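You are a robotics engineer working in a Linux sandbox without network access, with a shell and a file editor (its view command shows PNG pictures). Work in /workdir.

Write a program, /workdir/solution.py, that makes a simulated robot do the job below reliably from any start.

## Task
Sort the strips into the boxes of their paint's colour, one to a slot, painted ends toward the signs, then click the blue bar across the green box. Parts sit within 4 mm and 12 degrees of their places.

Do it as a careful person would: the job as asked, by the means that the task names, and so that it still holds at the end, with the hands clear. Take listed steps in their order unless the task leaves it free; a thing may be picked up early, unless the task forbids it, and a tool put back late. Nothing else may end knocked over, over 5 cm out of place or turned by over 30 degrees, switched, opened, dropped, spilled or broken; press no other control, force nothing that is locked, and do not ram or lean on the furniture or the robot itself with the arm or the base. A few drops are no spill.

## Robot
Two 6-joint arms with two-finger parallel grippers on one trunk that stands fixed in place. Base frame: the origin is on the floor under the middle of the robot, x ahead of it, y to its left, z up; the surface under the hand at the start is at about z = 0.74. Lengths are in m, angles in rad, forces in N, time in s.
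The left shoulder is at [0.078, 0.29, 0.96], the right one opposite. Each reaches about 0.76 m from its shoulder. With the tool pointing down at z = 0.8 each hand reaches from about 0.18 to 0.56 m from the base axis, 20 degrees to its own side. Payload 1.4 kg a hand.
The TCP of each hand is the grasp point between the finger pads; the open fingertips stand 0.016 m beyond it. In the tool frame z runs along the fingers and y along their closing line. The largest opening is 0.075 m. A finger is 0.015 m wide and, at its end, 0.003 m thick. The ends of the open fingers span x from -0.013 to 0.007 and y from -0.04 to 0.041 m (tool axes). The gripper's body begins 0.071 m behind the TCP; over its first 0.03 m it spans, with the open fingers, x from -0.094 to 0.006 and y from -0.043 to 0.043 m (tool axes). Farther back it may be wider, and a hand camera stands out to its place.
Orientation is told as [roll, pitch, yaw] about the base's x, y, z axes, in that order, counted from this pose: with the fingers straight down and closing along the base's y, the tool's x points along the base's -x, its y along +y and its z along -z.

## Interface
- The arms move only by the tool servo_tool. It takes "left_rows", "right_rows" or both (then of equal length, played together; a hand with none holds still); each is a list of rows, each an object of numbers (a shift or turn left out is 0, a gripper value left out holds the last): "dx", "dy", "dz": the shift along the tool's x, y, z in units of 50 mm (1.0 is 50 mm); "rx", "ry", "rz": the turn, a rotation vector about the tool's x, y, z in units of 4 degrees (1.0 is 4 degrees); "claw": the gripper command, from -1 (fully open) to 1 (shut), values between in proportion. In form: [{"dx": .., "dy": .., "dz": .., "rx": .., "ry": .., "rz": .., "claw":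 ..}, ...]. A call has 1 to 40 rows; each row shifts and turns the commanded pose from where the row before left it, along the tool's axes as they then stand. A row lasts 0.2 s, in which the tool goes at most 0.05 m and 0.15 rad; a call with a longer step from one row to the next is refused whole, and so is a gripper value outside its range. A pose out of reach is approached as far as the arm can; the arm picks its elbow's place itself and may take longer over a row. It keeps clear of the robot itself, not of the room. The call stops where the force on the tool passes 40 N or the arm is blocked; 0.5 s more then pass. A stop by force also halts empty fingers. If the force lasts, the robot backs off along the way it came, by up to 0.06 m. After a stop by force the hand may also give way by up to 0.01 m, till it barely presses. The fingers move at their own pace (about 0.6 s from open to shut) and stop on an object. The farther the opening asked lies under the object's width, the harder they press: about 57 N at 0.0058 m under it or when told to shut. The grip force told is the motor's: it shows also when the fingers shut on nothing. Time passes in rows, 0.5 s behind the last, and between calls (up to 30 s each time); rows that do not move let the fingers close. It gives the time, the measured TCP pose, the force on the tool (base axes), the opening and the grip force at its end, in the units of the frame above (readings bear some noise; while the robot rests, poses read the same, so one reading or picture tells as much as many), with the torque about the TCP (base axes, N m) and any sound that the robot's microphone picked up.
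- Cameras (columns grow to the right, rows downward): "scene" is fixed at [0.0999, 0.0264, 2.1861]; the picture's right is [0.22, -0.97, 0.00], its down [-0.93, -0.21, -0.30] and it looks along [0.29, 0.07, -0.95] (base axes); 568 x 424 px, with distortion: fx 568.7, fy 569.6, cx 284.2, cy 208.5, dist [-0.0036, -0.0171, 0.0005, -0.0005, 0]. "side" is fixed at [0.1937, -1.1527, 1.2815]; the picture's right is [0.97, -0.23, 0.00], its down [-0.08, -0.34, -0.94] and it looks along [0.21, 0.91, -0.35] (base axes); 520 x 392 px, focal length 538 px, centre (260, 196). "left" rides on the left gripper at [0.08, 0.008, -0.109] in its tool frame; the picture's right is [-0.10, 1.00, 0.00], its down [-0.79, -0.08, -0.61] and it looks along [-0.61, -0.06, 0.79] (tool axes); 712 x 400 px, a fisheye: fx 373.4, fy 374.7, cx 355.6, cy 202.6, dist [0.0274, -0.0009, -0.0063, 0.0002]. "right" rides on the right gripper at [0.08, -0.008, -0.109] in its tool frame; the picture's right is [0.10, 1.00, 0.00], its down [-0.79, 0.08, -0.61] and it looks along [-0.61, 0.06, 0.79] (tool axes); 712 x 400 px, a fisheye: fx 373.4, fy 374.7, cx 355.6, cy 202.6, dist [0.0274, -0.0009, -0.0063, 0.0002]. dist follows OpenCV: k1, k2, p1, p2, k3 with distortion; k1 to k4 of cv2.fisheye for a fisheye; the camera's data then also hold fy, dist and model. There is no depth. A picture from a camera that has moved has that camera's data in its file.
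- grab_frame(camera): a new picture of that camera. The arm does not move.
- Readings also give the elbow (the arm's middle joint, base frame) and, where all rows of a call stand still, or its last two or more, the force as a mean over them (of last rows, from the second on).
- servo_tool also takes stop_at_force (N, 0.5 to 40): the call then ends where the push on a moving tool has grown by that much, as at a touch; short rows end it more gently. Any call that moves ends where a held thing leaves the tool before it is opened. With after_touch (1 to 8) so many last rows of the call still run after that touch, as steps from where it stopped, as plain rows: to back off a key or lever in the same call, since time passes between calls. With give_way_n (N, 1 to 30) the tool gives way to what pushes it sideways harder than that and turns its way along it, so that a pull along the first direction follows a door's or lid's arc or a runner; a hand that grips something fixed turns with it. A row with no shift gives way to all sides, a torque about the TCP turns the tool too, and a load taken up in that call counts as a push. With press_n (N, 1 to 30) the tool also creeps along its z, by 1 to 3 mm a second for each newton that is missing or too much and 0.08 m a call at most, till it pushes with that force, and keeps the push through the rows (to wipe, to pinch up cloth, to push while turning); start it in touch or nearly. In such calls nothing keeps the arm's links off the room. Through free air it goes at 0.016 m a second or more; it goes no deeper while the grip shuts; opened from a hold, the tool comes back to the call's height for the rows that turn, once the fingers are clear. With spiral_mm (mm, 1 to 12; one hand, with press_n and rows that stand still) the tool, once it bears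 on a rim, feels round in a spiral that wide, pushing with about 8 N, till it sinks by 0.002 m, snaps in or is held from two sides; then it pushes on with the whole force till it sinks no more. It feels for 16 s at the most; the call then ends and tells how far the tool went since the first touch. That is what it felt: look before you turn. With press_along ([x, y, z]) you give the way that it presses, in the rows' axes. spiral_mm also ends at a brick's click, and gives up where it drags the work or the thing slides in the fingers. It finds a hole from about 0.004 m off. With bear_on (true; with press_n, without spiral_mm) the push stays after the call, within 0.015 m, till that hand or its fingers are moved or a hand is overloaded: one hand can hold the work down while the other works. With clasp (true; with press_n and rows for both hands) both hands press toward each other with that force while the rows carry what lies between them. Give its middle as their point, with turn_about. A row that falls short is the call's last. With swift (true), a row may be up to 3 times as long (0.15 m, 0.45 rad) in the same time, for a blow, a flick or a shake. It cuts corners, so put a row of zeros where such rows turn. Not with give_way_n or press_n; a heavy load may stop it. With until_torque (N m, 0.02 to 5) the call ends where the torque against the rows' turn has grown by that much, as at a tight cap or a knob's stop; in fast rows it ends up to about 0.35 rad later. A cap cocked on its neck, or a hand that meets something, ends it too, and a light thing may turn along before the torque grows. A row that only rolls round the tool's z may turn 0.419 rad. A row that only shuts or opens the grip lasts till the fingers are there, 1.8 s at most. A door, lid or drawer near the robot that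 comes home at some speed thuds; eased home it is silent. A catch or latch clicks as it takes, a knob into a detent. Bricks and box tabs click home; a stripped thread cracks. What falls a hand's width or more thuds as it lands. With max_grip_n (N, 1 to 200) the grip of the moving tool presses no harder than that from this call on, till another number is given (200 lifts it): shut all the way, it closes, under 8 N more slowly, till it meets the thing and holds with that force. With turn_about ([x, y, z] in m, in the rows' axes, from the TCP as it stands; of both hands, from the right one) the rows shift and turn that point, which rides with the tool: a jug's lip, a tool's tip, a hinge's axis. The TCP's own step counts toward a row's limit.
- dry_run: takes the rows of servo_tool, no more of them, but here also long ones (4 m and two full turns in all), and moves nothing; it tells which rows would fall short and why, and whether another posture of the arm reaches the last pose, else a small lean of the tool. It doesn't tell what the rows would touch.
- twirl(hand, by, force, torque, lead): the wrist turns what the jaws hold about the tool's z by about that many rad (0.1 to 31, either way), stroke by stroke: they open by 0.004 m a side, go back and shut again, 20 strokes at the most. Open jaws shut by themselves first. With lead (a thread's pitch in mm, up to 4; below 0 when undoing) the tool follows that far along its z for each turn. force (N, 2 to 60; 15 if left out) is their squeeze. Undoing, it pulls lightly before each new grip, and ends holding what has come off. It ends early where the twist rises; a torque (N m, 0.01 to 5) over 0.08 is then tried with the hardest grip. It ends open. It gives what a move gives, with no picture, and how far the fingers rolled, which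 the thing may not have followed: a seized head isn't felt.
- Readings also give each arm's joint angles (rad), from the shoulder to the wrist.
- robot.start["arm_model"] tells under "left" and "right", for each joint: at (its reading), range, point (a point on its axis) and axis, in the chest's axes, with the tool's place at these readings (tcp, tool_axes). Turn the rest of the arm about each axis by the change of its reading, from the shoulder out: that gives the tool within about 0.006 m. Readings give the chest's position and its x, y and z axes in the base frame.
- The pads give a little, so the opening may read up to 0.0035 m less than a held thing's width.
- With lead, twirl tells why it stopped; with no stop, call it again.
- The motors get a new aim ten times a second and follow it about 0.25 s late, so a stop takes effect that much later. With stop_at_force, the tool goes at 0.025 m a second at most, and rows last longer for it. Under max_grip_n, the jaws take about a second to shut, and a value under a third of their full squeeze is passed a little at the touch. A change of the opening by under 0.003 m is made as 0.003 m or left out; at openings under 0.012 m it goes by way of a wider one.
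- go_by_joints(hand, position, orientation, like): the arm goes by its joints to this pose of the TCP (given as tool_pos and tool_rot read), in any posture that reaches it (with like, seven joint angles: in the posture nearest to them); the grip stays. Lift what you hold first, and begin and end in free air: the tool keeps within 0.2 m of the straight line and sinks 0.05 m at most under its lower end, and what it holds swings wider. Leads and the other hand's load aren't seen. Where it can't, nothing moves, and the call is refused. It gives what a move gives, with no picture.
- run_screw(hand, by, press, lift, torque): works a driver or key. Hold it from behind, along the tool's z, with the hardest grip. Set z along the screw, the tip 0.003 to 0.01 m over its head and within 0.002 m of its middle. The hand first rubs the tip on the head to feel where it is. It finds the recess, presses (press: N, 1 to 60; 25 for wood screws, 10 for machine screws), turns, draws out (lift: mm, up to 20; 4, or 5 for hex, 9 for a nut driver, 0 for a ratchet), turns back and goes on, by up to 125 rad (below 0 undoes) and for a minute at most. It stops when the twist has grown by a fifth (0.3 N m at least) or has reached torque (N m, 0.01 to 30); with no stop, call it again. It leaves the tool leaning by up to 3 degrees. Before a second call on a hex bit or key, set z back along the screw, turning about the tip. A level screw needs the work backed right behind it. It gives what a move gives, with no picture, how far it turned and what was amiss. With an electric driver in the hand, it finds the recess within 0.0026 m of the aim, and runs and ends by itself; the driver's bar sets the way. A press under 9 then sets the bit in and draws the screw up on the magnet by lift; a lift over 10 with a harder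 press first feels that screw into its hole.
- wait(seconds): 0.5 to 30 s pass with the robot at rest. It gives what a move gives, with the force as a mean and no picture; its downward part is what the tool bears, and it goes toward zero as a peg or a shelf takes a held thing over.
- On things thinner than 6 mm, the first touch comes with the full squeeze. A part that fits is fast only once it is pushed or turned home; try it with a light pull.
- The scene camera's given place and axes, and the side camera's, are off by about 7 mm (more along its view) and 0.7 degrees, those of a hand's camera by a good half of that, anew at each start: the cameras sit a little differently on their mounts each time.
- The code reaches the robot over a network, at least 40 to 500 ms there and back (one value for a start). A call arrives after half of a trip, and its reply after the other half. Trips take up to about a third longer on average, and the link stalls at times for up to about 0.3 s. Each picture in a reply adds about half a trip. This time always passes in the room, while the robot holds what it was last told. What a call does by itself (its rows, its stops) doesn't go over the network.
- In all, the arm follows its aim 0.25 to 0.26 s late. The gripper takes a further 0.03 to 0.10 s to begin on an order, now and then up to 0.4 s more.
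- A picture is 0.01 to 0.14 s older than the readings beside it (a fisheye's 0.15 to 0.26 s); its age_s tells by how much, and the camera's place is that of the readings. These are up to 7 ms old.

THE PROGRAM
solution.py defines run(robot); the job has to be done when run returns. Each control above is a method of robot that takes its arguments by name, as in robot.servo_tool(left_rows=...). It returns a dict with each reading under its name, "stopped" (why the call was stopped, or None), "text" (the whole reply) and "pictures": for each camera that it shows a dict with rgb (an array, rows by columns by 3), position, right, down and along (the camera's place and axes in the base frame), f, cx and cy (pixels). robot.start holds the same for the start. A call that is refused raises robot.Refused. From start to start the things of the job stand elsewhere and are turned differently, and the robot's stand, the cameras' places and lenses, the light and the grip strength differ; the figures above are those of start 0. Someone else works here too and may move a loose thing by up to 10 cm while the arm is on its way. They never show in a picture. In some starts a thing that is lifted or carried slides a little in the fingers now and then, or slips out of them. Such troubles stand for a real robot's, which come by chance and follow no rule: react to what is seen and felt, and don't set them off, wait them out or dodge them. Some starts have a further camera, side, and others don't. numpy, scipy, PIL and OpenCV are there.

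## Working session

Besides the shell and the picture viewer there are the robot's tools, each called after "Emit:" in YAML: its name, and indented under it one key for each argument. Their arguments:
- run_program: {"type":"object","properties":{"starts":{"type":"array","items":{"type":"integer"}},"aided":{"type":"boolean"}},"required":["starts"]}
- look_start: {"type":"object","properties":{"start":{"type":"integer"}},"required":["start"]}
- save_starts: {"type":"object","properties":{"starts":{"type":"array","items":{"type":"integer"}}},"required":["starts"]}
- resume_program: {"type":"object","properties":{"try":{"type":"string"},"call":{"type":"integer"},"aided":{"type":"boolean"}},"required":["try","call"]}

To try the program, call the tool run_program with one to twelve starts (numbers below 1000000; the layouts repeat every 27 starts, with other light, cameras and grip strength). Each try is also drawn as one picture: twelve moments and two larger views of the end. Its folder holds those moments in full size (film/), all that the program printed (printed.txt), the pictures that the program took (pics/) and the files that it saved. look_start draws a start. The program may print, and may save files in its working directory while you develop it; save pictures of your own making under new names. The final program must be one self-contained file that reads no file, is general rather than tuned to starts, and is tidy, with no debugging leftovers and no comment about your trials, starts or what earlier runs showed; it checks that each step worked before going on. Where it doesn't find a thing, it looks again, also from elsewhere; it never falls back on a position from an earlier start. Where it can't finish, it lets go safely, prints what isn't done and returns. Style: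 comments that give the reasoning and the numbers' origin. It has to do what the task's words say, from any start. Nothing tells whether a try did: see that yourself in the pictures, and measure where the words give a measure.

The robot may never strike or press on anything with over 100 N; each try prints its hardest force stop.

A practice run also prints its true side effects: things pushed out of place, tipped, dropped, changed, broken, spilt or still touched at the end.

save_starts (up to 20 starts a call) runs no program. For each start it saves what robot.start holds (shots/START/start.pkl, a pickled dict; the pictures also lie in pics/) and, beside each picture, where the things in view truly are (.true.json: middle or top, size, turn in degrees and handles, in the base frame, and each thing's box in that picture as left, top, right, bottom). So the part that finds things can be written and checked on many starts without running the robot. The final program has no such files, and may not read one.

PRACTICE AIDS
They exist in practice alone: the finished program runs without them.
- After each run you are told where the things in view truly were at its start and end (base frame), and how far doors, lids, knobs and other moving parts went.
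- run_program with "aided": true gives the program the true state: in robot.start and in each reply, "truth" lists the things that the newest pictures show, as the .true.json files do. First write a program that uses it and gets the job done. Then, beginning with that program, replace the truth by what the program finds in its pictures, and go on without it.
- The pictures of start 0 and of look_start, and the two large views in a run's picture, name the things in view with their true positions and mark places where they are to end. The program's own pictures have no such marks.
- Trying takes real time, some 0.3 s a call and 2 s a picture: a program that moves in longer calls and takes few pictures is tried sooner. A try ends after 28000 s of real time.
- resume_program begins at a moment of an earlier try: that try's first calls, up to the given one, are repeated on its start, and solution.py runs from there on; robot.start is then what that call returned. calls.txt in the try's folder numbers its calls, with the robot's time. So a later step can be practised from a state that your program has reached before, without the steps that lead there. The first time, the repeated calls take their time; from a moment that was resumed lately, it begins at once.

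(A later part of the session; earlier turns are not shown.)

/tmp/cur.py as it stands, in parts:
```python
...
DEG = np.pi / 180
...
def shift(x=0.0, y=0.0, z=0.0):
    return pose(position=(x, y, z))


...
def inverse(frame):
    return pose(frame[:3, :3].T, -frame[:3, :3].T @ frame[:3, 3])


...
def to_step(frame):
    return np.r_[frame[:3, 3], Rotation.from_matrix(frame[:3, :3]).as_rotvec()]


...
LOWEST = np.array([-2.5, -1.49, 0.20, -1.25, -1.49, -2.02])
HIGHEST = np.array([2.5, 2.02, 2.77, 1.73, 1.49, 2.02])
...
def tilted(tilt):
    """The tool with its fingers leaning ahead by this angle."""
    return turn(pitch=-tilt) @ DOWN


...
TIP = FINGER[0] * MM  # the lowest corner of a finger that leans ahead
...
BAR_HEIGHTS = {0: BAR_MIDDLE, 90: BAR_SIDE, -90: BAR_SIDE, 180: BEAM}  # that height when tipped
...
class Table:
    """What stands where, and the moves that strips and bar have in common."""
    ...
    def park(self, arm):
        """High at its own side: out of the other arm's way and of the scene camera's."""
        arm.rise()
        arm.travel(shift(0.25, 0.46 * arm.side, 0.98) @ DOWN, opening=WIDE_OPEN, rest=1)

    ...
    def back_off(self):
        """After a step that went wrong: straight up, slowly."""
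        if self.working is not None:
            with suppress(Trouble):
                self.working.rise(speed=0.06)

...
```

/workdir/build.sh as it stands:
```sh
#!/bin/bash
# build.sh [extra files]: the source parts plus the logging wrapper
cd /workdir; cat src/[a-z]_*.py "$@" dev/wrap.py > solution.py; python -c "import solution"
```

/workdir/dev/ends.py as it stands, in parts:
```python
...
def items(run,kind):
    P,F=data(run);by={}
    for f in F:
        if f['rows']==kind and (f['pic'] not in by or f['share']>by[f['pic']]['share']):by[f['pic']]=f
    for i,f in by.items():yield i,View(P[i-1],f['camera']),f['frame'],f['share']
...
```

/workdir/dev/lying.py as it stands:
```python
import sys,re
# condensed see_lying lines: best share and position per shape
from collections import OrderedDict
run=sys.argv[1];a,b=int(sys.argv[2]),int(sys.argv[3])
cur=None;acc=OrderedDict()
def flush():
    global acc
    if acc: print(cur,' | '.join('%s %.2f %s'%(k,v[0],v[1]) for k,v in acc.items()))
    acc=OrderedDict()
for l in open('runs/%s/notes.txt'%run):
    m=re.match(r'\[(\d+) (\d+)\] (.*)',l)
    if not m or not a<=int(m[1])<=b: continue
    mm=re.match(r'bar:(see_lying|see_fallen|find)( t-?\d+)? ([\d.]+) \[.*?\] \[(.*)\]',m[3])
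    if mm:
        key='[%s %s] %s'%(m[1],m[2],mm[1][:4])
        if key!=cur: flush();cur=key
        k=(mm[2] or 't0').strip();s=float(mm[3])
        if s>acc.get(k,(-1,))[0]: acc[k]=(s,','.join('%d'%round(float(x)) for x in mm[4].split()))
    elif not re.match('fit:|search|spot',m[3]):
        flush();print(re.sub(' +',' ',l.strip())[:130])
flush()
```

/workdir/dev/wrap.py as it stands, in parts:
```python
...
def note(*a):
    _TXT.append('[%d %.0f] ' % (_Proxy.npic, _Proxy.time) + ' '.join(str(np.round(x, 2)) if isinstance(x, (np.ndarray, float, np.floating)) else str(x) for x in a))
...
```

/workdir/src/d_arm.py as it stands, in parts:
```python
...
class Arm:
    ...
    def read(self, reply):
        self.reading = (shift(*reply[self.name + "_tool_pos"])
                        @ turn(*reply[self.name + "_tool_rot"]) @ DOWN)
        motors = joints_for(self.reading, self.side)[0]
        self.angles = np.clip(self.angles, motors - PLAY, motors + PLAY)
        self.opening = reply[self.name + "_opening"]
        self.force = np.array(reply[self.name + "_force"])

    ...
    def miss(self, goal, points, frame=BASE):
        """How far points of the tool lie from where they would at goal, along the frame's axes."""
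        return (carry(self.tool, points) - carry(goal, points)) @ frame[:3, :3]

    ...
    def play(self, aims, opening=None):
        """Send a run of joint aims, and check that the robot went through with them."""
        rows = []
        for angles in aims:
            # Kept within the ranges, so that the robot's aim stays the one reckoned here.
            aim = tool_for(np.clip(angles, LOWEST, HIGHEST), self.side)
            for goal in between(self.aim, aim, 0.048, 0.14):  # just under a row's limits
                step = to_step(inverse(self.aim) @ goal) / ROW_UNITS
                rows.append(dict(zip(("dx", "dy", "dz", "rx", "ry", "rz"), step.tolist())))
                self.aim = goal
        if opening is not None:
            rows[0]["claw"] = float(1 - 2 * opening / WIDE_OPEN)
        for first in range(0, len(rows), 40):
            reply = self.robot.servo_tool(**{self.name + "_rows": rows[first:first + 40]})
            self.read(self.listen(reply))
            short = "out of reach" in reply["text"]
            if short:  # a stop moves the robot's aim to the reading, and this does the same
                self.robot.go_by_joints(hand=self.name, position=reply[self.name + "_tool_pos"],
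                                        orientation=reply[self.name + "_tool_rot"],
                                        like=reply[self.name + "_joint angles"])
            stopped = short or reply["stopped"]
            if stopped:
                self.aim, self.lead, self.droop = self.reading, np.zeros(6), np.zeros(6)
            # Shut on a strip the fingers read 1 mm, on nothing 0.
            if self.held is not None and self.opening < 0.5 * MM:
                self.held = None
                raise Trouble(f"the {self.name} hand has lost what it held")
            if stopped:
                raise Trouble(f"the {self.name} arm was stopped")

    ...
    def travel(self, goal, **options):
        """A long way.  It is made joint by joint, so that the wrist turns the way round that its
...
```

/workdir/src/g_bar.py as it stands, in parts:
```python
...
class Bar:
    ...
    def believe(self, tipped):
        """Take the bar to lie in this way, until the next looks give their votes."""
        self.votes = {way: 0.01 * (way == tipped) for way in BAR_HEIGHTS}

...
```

```bash
cd /workdir && for d in runs/04[2-9]_*; do r=$(basename $d); [ -f $d/notes.txt ] && python dev/lying.py $r 0 9999 | grep ' see_ ' | sed "s/^/$r /"; done > /tmp/looks.txt; wc -l /tmp/looks.txt; python - <<'EOF'
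import re
for l in open('/tmp/looks.txt'):
    m=re.findall(r'(t-?\d+) ([\d.]+) ',l)
    if len(m)!=4: continue
    s={k:float(v) for k,v in m}
    v=dict(s);v['t0']*=0.86
    w=max(v,key=v.get)
    if max(s.values())<0.72: print(l.split(' see_')[0],s,w)
EOF
```

```text
757 /tmp/looks.txt
042_start540 [150 870] {'t0': 0.0, 't90': 0.0, 't-90': 0.0, 't180': 0.0} t0
042_start561 [169 996] {'t0': 0.51, 't90': 0.25, 't-90': 0.3, 't180': 0.13} t0
042_start566 [146 793] {'t0': 0.0, 't90': 0.0, 't-90': 0.0, 't180': 0.0} t0
045_start542 [156 912] {'t0': 0.0, 't90': 0.0, 't-90': 0.0, 't180': 0.0} t0
045_start542 [160 933] {'t0': 0.7, 't90': 0.52, 't-90': 0.57, 't180': 0.54} t0
045_start556 [161 750] {'t0': 0.19, 't90': 0.12, 't-90': 0.25, 't180': 0.16} t-90
045_start557 [261 1560] {'t0': 0.7, 't90': 0.43, 't-90': 0.42, 't180': 0.64} t180
045_start557 [262 1565] {'t0': 0.68, 't90': 0.36, 't-90': 0.45, 't180': 0.51} t0
045_start558 [163 818] {'t0': 0.0, 't90': 0.0, 't-90': 0.0, 't180': 0.0} t0
047_start297 [38 287] {'t0': 0.0, 't90': 0.0, 't-90': 0.0, 't180': 0.0} t0
047_start300 [26 186] {'t0': 0.0, 't90': 0.0, 't-90': 0.0, 't180': 0.0} t0
047_start300 [34 307] {'t0': 0.47, 't90': 0.47, 't-90': 0.71, 't180': 0.44} t-90
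047_start300 [35 315] {'t0': 0.59, 't90': 0.32, 't-90': 0.64, 't180': 0.59} t-90
047_start307 [30 211] {'t0': 0.67, 't90': 0.5, 't-90': 0.21, 't180': 0.58} t180
047_start307 [31 214] {'t0': 0.7, 't90': 0.62, 't-90': 0.56, 't180': 0.64} t180
047_start307 [32 222] {'t0': 0.59, 't90': 0.59, 't-90': 0.46, 't180': 0.35} t90
047_start307 [33 228] {'t0': 0.58, 't90': 0.34, 't-90': 0.42, 't180': 0.38} t0
047_start307 [34 232] {'t0': 0.55, 't90': 0.6, 't-90': 0.44, 't180': 0.63} t180
047_start307 [35 237] {'t0': 0.51, 't90': 0.48, 't-90': 0.41, 't180': 0.58} t180
047_start307 [37 255] {'t0': 0.67, 't90': 0.53, 't-90': 0.56, 't180': 0.6} t180
047_start307 [38 257] {'t0': 0.69, 't90': 0.53, 't-90': 0.55, 't180': 0.63} t180
047_start307 [39 266] {'t0': 0.59, 't90': 0.63, 't-90': 0.52, 't180': 0.46} t90
047_start307 [41 283] {'t0': 0.51, 't90': 0.6, 't-90': 0.54, 't180': 0.43} t90
047_start307 [42 292] {'t0': 0.67, 't90': 0.54, 't-90': 0.38, 't180': 0.66} t180
047_start307 [44 306] {'t0': 0.48, 't90': 0.45, 't-90': 0.51, 't180': 0.69} t180
047_start307 [45 308] {'t0': 0.47, 't90': 0.34, 't-90': 0.67, 't180': 0.68} t180
047_start307 [46 311] {'t0': 0.49, 't90': 0.39, 't-90': 0.47, 't180': 0.51} t180
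047_start307 [50 340] {'t0': 0.06, 't90': 0.04, 't-90': 0.06, 't180': 0.06} t-90
047_start307 [52 353] {'t0': 0.58, 't90': 0.6, 't-90': 0.51, 't180': 0.51} t90
047_start307 [54 358] {'t0': 0.62, 't90': 0.48, 't-90': 0.55, 't180': 0.55} t-90
047_start307 [55 360] {'t0': 0.67, 't90': 0.52, 't-90': 0.43, 't180': 0.53} t0
047_start307 [57 377] {'t0': 0.53, 't90': 0.62, 't-90': 0.58, 't180': 0.62} t90
047_start307 [59 383] {'t0': 0.59, 't90': 0.62, 't-90': 0.56, 't180': 0.6} t90
047_start307 [60 386] {'t0': 0.61, 't90': 0.6, 't-90': 0.58, 't180': 0.61} t180
047_start307 [61 392] {'t0': 0.56, 't90': 0.57, 't-90': 0.56, 't180': 0.4} t90
047_start307 [65 424] {'t0': 0.06, 't90': 0.03, 't-90': 0.06, 't180': 0.06} t-90
047_start307 [67 439] {'t0': 0.56, 't90': 0.62, 't-90': 0.56, 't180': 0.54} t90
047_start307 [68 441] {'t0': 0.68, 't90': 0.43, 't-90': 0.56, 't180': 0.56} t0
047_start307 [70 448] {'t0': 0.57, 't90': 0.59, 't-90': 0.56, 't180': 0.57} t90
047_start307 [71 456] {'t0': 0.58, 't90': 0.42, 't-90': 0.56, 't180': 0.54} t-90
047_start307 [73 469] {'t0': 0.56, 't90': 0.69, 't-90': 0.65, 't180': 0.63} t90
047_start307 [75 473] {'t0': 0.55, 't90': 0.49, 't-90': 0.38, 't180': 0.38} t90
047_start307 [77 486] {'t0': 0.49, 't90': 0.44, 't-90': 0.48, 't180': 0.51} t180
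047_start307 [79 500] {'t0': 0.58, 't90': 0.59, 't-90': 0.49, 't180': 0.26} t90
047_start307 [80 502] {'t0': 0.55, 't90': 0.55, 't-90': 0.42, 't180': 0.42} t90
047_start307 [81 504] {'t0': 0.53, 't90': 0.59, 't-90': 0.47, 't180': 0.42} t90
047_start307 [82 505] {'t0': 0.56, 't90': 0.57, 't-90': 0.5, 't180': 0.51} t90
047_start307 [86 562] {'t0': 0.65, 't90': 0.69, 't-90': 0.57, 't180': 0.56} t90
047_start307 [88 565] {'t0': 0.67, 't90': 0.67, 't-90': 0.67, 't180': 0.52} t90
047_start311 [30 203] {'t0': 0.64, 't90': 0.52, 't-90': 0.71, 't180': 0.59} t-90
047_start311 [32 214] {'t0': 0.62, 't90': 0.42, 't-90': 0.7, 't180': 0.6} t-90
047_start311 [33 219] {'t0': 0.61, 't90': 0.43, 't-90': 0.67, 't180': 0.58} t-90
047_start311 [34 224] {'t0': 0.65, 't90': 0.47, 't-90': 0.7, 't180': 0.63} t-90
047_start311 [38 278] {'t0': 0.55, 't90': 0.47, 't-90': 0.66, 't180': 0.63} t-90
047_start311 [39 283] {'t0': 0.62, 't90': 0.39, 't-90': 0.66, 't180': 0.58} t-90
047_start311 [41 293] {'t0': 0.64, 't90': 0.42, 't-90': 0.66, 't180': 0.61} t-90
047_start311 [83 628] {'t0': 0.6, 't90': 0.48, 't-90': 0.67, 't180': 0.59} t-90
047_start311 [84 630] {'t0': 0.63, 't90': 0.47, 't-90': 0.71, 't180': 0.6} t-90
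047_start318 [25 150] {'t0': 0.67, 't90': 0.1, 't-90': 0.46, 't180': 0.41} t0
047_start318 [40 301] {'t0': 0.57, 't90': 0.62, 't-90': 0.55, 't180': 0.39} t90
047_start318 [42 305] {'t0': 0.62, 't90': 0.71, 't-90': 0.61, 't180': 0.53} t90
047_start321 [27 221] {'t0': 0.13, 't90': 0.0, 't-90': 0.0, 't180': 0.06} t0
048_start557 [43 1108] {'t0': 0.32, 't90': 0.12, 't-90': 0.49, 't180': 0.19} t-90
048_start557 [46 1141] {'t0': 0.52, 't90': 0.62, 't-90': 0.44, 't180': 0.42} t90
048_start557 [47 1144] {'t0': 0.46, 't90': 0.6, 't-90': 0.48, 't180': 0.28} t90
048_start557 [48 1153] {'t0': 0.4, 't90': 0.44, 't-90': 0.43, 't180': 0.43} t90
048_start557 [51 1186] {'t0': 0.57, 't90': 0.47, 't-90': 0.6, 't180': 0.42} t-90
048_start557 [52 1195] {'t0': 0.61, 't90': 0.57, 't-90': 0.62, 't180': 0.51} t-90
048_start557 [53 1200] {'t0': 0.58, 't90': 0.54, 't-90': 0.65, 't180': 0.46} t-90
048_start557 [54 1202] {'t0': 0.65, 't90': 0.53, 't-90': 0.56, 't180': 0.6} t180
048_start557 [74 1360] {'t0': 0.71, 't90': 0.51, 't-90': 0.69, 't180': 0.48} t-90
048_start557 [96 1533] {'t0': 0.64, 't90': 0.69, 't-90': 0.52, 't180': 0.41} t90
048_start557 [97 1535] {'t0': 0.52, 't90': 0.66, 't-90': 0.5, 't180': 0.37} t90
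048_start557 [98 1538] {'t0': 0.46, 't90': 0.48, 't-90': 0.3, 't180': 0.36} t90
049_start298 [147 1012] {'t0': 0.59, 't90': 0.43, 't-90': 0.56, 't180': 0.42} t-90
049_start301 [162 916] {'t0': 0.71, 't90': 0.39, 't-90': 0.49, 't180': 0.55} t0
049_start301 [168 958] {'t0': 0.69, 't90': 0.7, 't-90': 0.6, 't180': 0.61} t90
049_start301 [169 960] {'t0': 0.67, 't90': 0.71, 't-90': 0.7, 't180': 0.5} t90
049_start311 [205 1200] {'t0': 0.66, 't90': 0.68, 't-90': 0.33, 't180': 0.46} t90
049_start311 [206 1202] {'t0': 0.66, 't90': 0.66, 't-90': 0.51, 't180': 0.4} t90
049_start311 [207 1204] {'t0': 0.66, 't90': 0.5, 't-90': 0.56, 't180': 0.55} t0
049_start311 [211 1232] {'t0': 0.71, 't90': 0.66, 't-90': 0.54, 't180': 0.51} t90
049_start311 [212 1234] {'t0': 0.56, 't90': 0.59, 't-90': 0.57, 't180': 0.53} t90
```

```bash
cd /workdir && for d in runs/04[1-9]_*; do r=$(basename $d); [ -f $d/notes.txt ] && python dev/lying.py $r 0 9999 | grep ' see_ \|\] find \|turn_up\|shut_on' | sed "s/^/$r /"; done > /tmp/looks.txt; python - <<'EOF'
import re
K=['t0','t90','t-90','t180']
run=None
def flush():
    global belief,seq
    if seq:
        def win(p):
            v={k:p*(k==belief) for k in K}
            for s in seq:
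                for k in K: v[k]+=s[k]*(0.86 if k=='t0' else 1)
            return max(v,key=v.get),v
        a,v=win(0.01);b,_=win(0.1)
        if a!=b: print(where,'belief',belief,len(seq),a,b,{k:round(x,2) for k,x in v.items()},'shut' if shut else '')
        belief=a
    seq=[]
seq=[];belief='t0';shut=False;n=0
for l in open('/tmp/looks.txt'):
    r=l.split()[0]
    if r!=run: flush();run=r;belief='t0'
    if '] find ' in l: flush();shut=False;n+=1
    elif 'shut_on' in l:
        if not seq: belief='t0'
        shut=True
    elif 'turn_up' in l: flush()
    else:
        m=re.findall(r'(t-?\d+) ([\d.]+) ',l)
        if len(m)==4: seq.append({k:float(v) for k,v in m});where=l.split(' see_')[0]
flush();print(n)
EOF
```

```text
045_start556 [161 750] belief t0 1 t-90 t0 {'t0': 0.17, 't90': 0.12, 't-90': 0.25, 't180': 0.16} 
047_start307 [35 237] belief t0 6 t180 t0 {'t0': 3.11, 't90': 3.13, 't-90': 2.5, 't180': 3.16} 
047_start307 [42 292] belief t180 2 t90 t180 {'t0': 1.01, 't90': 1.14, 't-90': 0.92, 't180': 1.1} 
049_start298 [147 1012] belief t0 1 t-90 t0 {'t0': 0.52, 't90': 0.43, 't-90': 0.56, 't180': 0.42} shut
049_start311 [209 1218] belief t0 4 t90 t0 {'t0': 2.31, 't90': 2.31, 't-90': 2.27, 't180': 2.0} 
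272
```

```bash
cd /workdir && python - <<'EOF'
import re
p='src/g_bar.py';s=open(p).read()
s=s.replace('''        """Take the bar to lie in this way, until the next looks give their votes."""
        self.votes = {way: 0.01 * (way == tipped) for way in BAR_HEIGHTS}''','''        """Take the bar to lie in this way, until the next looks outvote it.  Its lead of 0.1 is
        more than the shares differ by chance when a sign hides most of the bar."""
        self.votes = {way: 0.1 * (way == tipped) for way in BAR_HEIGHTS}''')
open(p,'w').write(s)
p='src/d_arm.py';s=open(p).read()
s=s.replace('''                self.robot.go_by_joints(hand=self.name, position=reply[self.name + "_tool_pos"],
                                        orientation=reply[self.name + "_tool_rot"],
                                        like=reply[self.name + "_joint angles"])
''','''                with suppress(self.robot.Refused):
                    self.robot.go_by_joints(hand=self.name, position=reply[self.name + "_tool_pos"],
                                            orientation=reply[self.name + "_tool_rot"],
                                            like=reply[self.name + "_joint angles"])
''')
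open(p,'w').write(s)
EOF
cat > dev/t_short.py <<'EOF'


def run(robot):
    table = Table(robot)
    for arm in table.arms: table.park(arm)
    arm = table.arms[0]
    home = shift(0.35, 0.3, 0.98) @ tilted(0.3)
    for joint, value in ((5, 2.4), (3, -1.6), (4, 1.8)):
        arm.travel(home)
        note('home miss', arm.miss(home, [TIP]) * 1000)
        keep = LOWEST.copy(), HIGHEST.copy()
        LOWEST[:] -= 0.6; HIGHEST[:] += 0.6
        a = arm.angles.copy(); b = a.copy(); b[joint] = value
        try:
            arm.play(list(np.linspace(a, b, 25)))
            note('no trouble', arm.angles)
        except Trouble as t:
            note('trouble', t, arm.angles)
        LOWEST[:], HIGHEST[:] = keep
        table.working = arm
        table.back_off()
        arm.travel(home)
        note('after miss', arm.miss(home, [TIP]) * 1000, to_step(inverse(home) @ arm.tool)[3:] / DEG)
EOF
awk 'length>100{print FILENAME": "FNR}' src/*.py; ./build.sh dev/t_short.py
```

```text
(no output)
```

Emit:
run_program:
  starts: [0]
  aided: true

```text
start 0: the program ran to its end; ended at 52 s after 15 calls; force stops 0; side effects: none; picture: runs/050_start0/film.png
truly, at the start (base frame, m): yellow-tipped strip middle [0.5, 0.486, 0.766], turned -108.0 degrees; green-tipped strip middle [0.493, 0.465, 0.766], turned -108.0 degrees; green-tipped strip middle [0.487, 0.444, 0.766], turned 72.0 degrees; yellow-tipped strip middle [0.48, 0.423, 0.766], turned -108.0 degrees; green-tipped strip middle [0.473, 0.402, 0.766], turned -108.0 degrees; yellow-tipped strip middle [0.466, 0.381, 0.766], turned 72.0 degrees; yellow-tipped strip middle [0.46, 0.36, 0.766], turned -108.0 degrees; green-tipped strip middle [0.453, 0.339, 0.766], turned -108.0 degrees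; green-tipped strip middle [0.389, -0.206, 0.766], turned -96.0 degrees; red-tipped strip middle [0.386, -0.228, 0.766], turned 84.0 degrees; green-tipped strip middle [0.384, -0.25, 0.766], turned -96.0 degrees; green-tipped strip middle [0.382, -0.271, 0.766], turned -96.0 degrees; red-tipped strip middle [0.38, -0.293, 0.766], turned -96.0 degrees; red-tipped strip middle [0.378, -0.315, 0.766], turned -96.0 degrees; green-tipped strip middle [0.376, -0.337, 0.766], turned 84.0 degrees; red-tipped strip middle [0.373, -0.359, 0.766], turned -96.0 degrees
truly, at the end (base frame, m): yellow-tipped strip middle [0.5, 0.486, 0.766], turned -108.0 degrees; green-tipped strip middle [0.493, 0.465, 0.766], turned -108.0 degrees; green-tipped strip middle [0.487, 0.444, 0.766], turned 72.0 degrees; yellow-tipped strip middle [0.48, 0.423, 0.766], turned -108.0 degrees; green-tipped strip middle [0.473, 0.402, 0.766], turned -108.0 degrees; yellow-tipped strip middle [0.466, 0.381, 0.766], turned 72.0 degrees; yellow-tipped strip middle [0.46, 0.36, 0.766], turned -108.0 degrees; green-tipped strip middle [0.453, 0.339, 0.766], turned -108.0 degrees; green-tipped strip middle [0.389, -0.206, 0.766], turned -96.0 degrees; red-tipped strip middle [0.386, -0.228, 0.766], turned 84.0 degrees; green-tipped strip middle [0.384, -0.25, 0.766], turned -96.0 degrees; green-tipped strip middle [0.382, -0.271, 0.766], turned -96.0 degrees; red-tipped strip middle [0.38, -0.293, 0.766], turned -96.0 degrees; red-tipped strip middle [0.378, -0.315, 0.766], turned -96.0 degrees; green-tipped strip middle [0.376, -0.337, 0.766], turned 84.0 degrees; red-tipped strip middle [0.373, -0.359, 0.766], turned -96.0 degrees
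```

```bash
cd /workdir && cat runs/050_start0/notes.txt | cut -c1-250; cat runs/050_start0/calls.txt | cut -c1-100; cat src/[a-z]_*.py > solution.py; python -c "import solution"; md5sum solution.py
```

```text
[0 11] home miss [[-0.07 -2.22 -1.06]]
[0 17] STOP None ['left hand out of reach, approached as far as the arm can: row 23 (row 23: joint 6 at its end (1 is at the shoulder); short by 0.004 m and 0.105 rad)']
[0 17] TROUBLE play the left arm was stopped
[0 17] trouble the left arm was stopped [ 0.01 -0.05  1.63  1.26 -0.01  2.04]
[0 23] after miss [[-0.24  0.69 -0.34]] [-0.23  0.2  -0.28]
[0 25] home miss [[-0.65 -0.1   0.18]]
[0 31] STOP None ['left hand out of reach, approached as far as the arm can: row 23 (row 23: joint 4 at its end (1 is at the shoulder); short by 0.015 m and 0.07 rad)']
[0 31] TROUBLE play the left arm was stopped
[0 31] trouble the left arm was stopped [ 0.   -0.05  1.62 -1.27 -0.   -0.  ]
[0 38] after miss [[ 1.45 -0.9   1.16]] [ 0.11 -0.09 -0.09]
[0 40] home miss [[-2.   -0.37 -0.69]]
[0 46] STOP None ['left hand out of reach, approached as far as the arm can: row 22 (row 22: joint 5 at its end (1 is at the shoulder); short by 0.006 m and 0.052 rad)']
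[0 46] TROUBLE play the left arm was stopped
[0 46] trouble the left arm was stopped [-0.   -0.04  1.62  1.29  1.52  0.01]
[0 52] after miss [[-1.1   0.51 -1.38]] [-0.13  0.25  0.52]
1 3.8 s servo_tool
2 8.2 s servo_tool
3 11.4 s servo_tool
4 16.6 s servo_tool
5 17.4 s go_by_joints
6 23.4 s servo_tool
7 25.4 s servo_tool
8 30.6 s servo_tool
9 31.4 s go_by_joints
10 38.4 s servo_tool
11 40.4 s servo_tool
12 45.6 s servo_tool
13 46.5 s go_by_joints
14 51.5 s servo_tool
15 51.6 s grab_frame
154cb2957ed6bed55c85d902934d94c2  solution.py
```

```bash
cd /workdir && ./build.sh && mkdir -p old/src_051 && cp src/*.py old/src_051/
```

```text
(no output)
```

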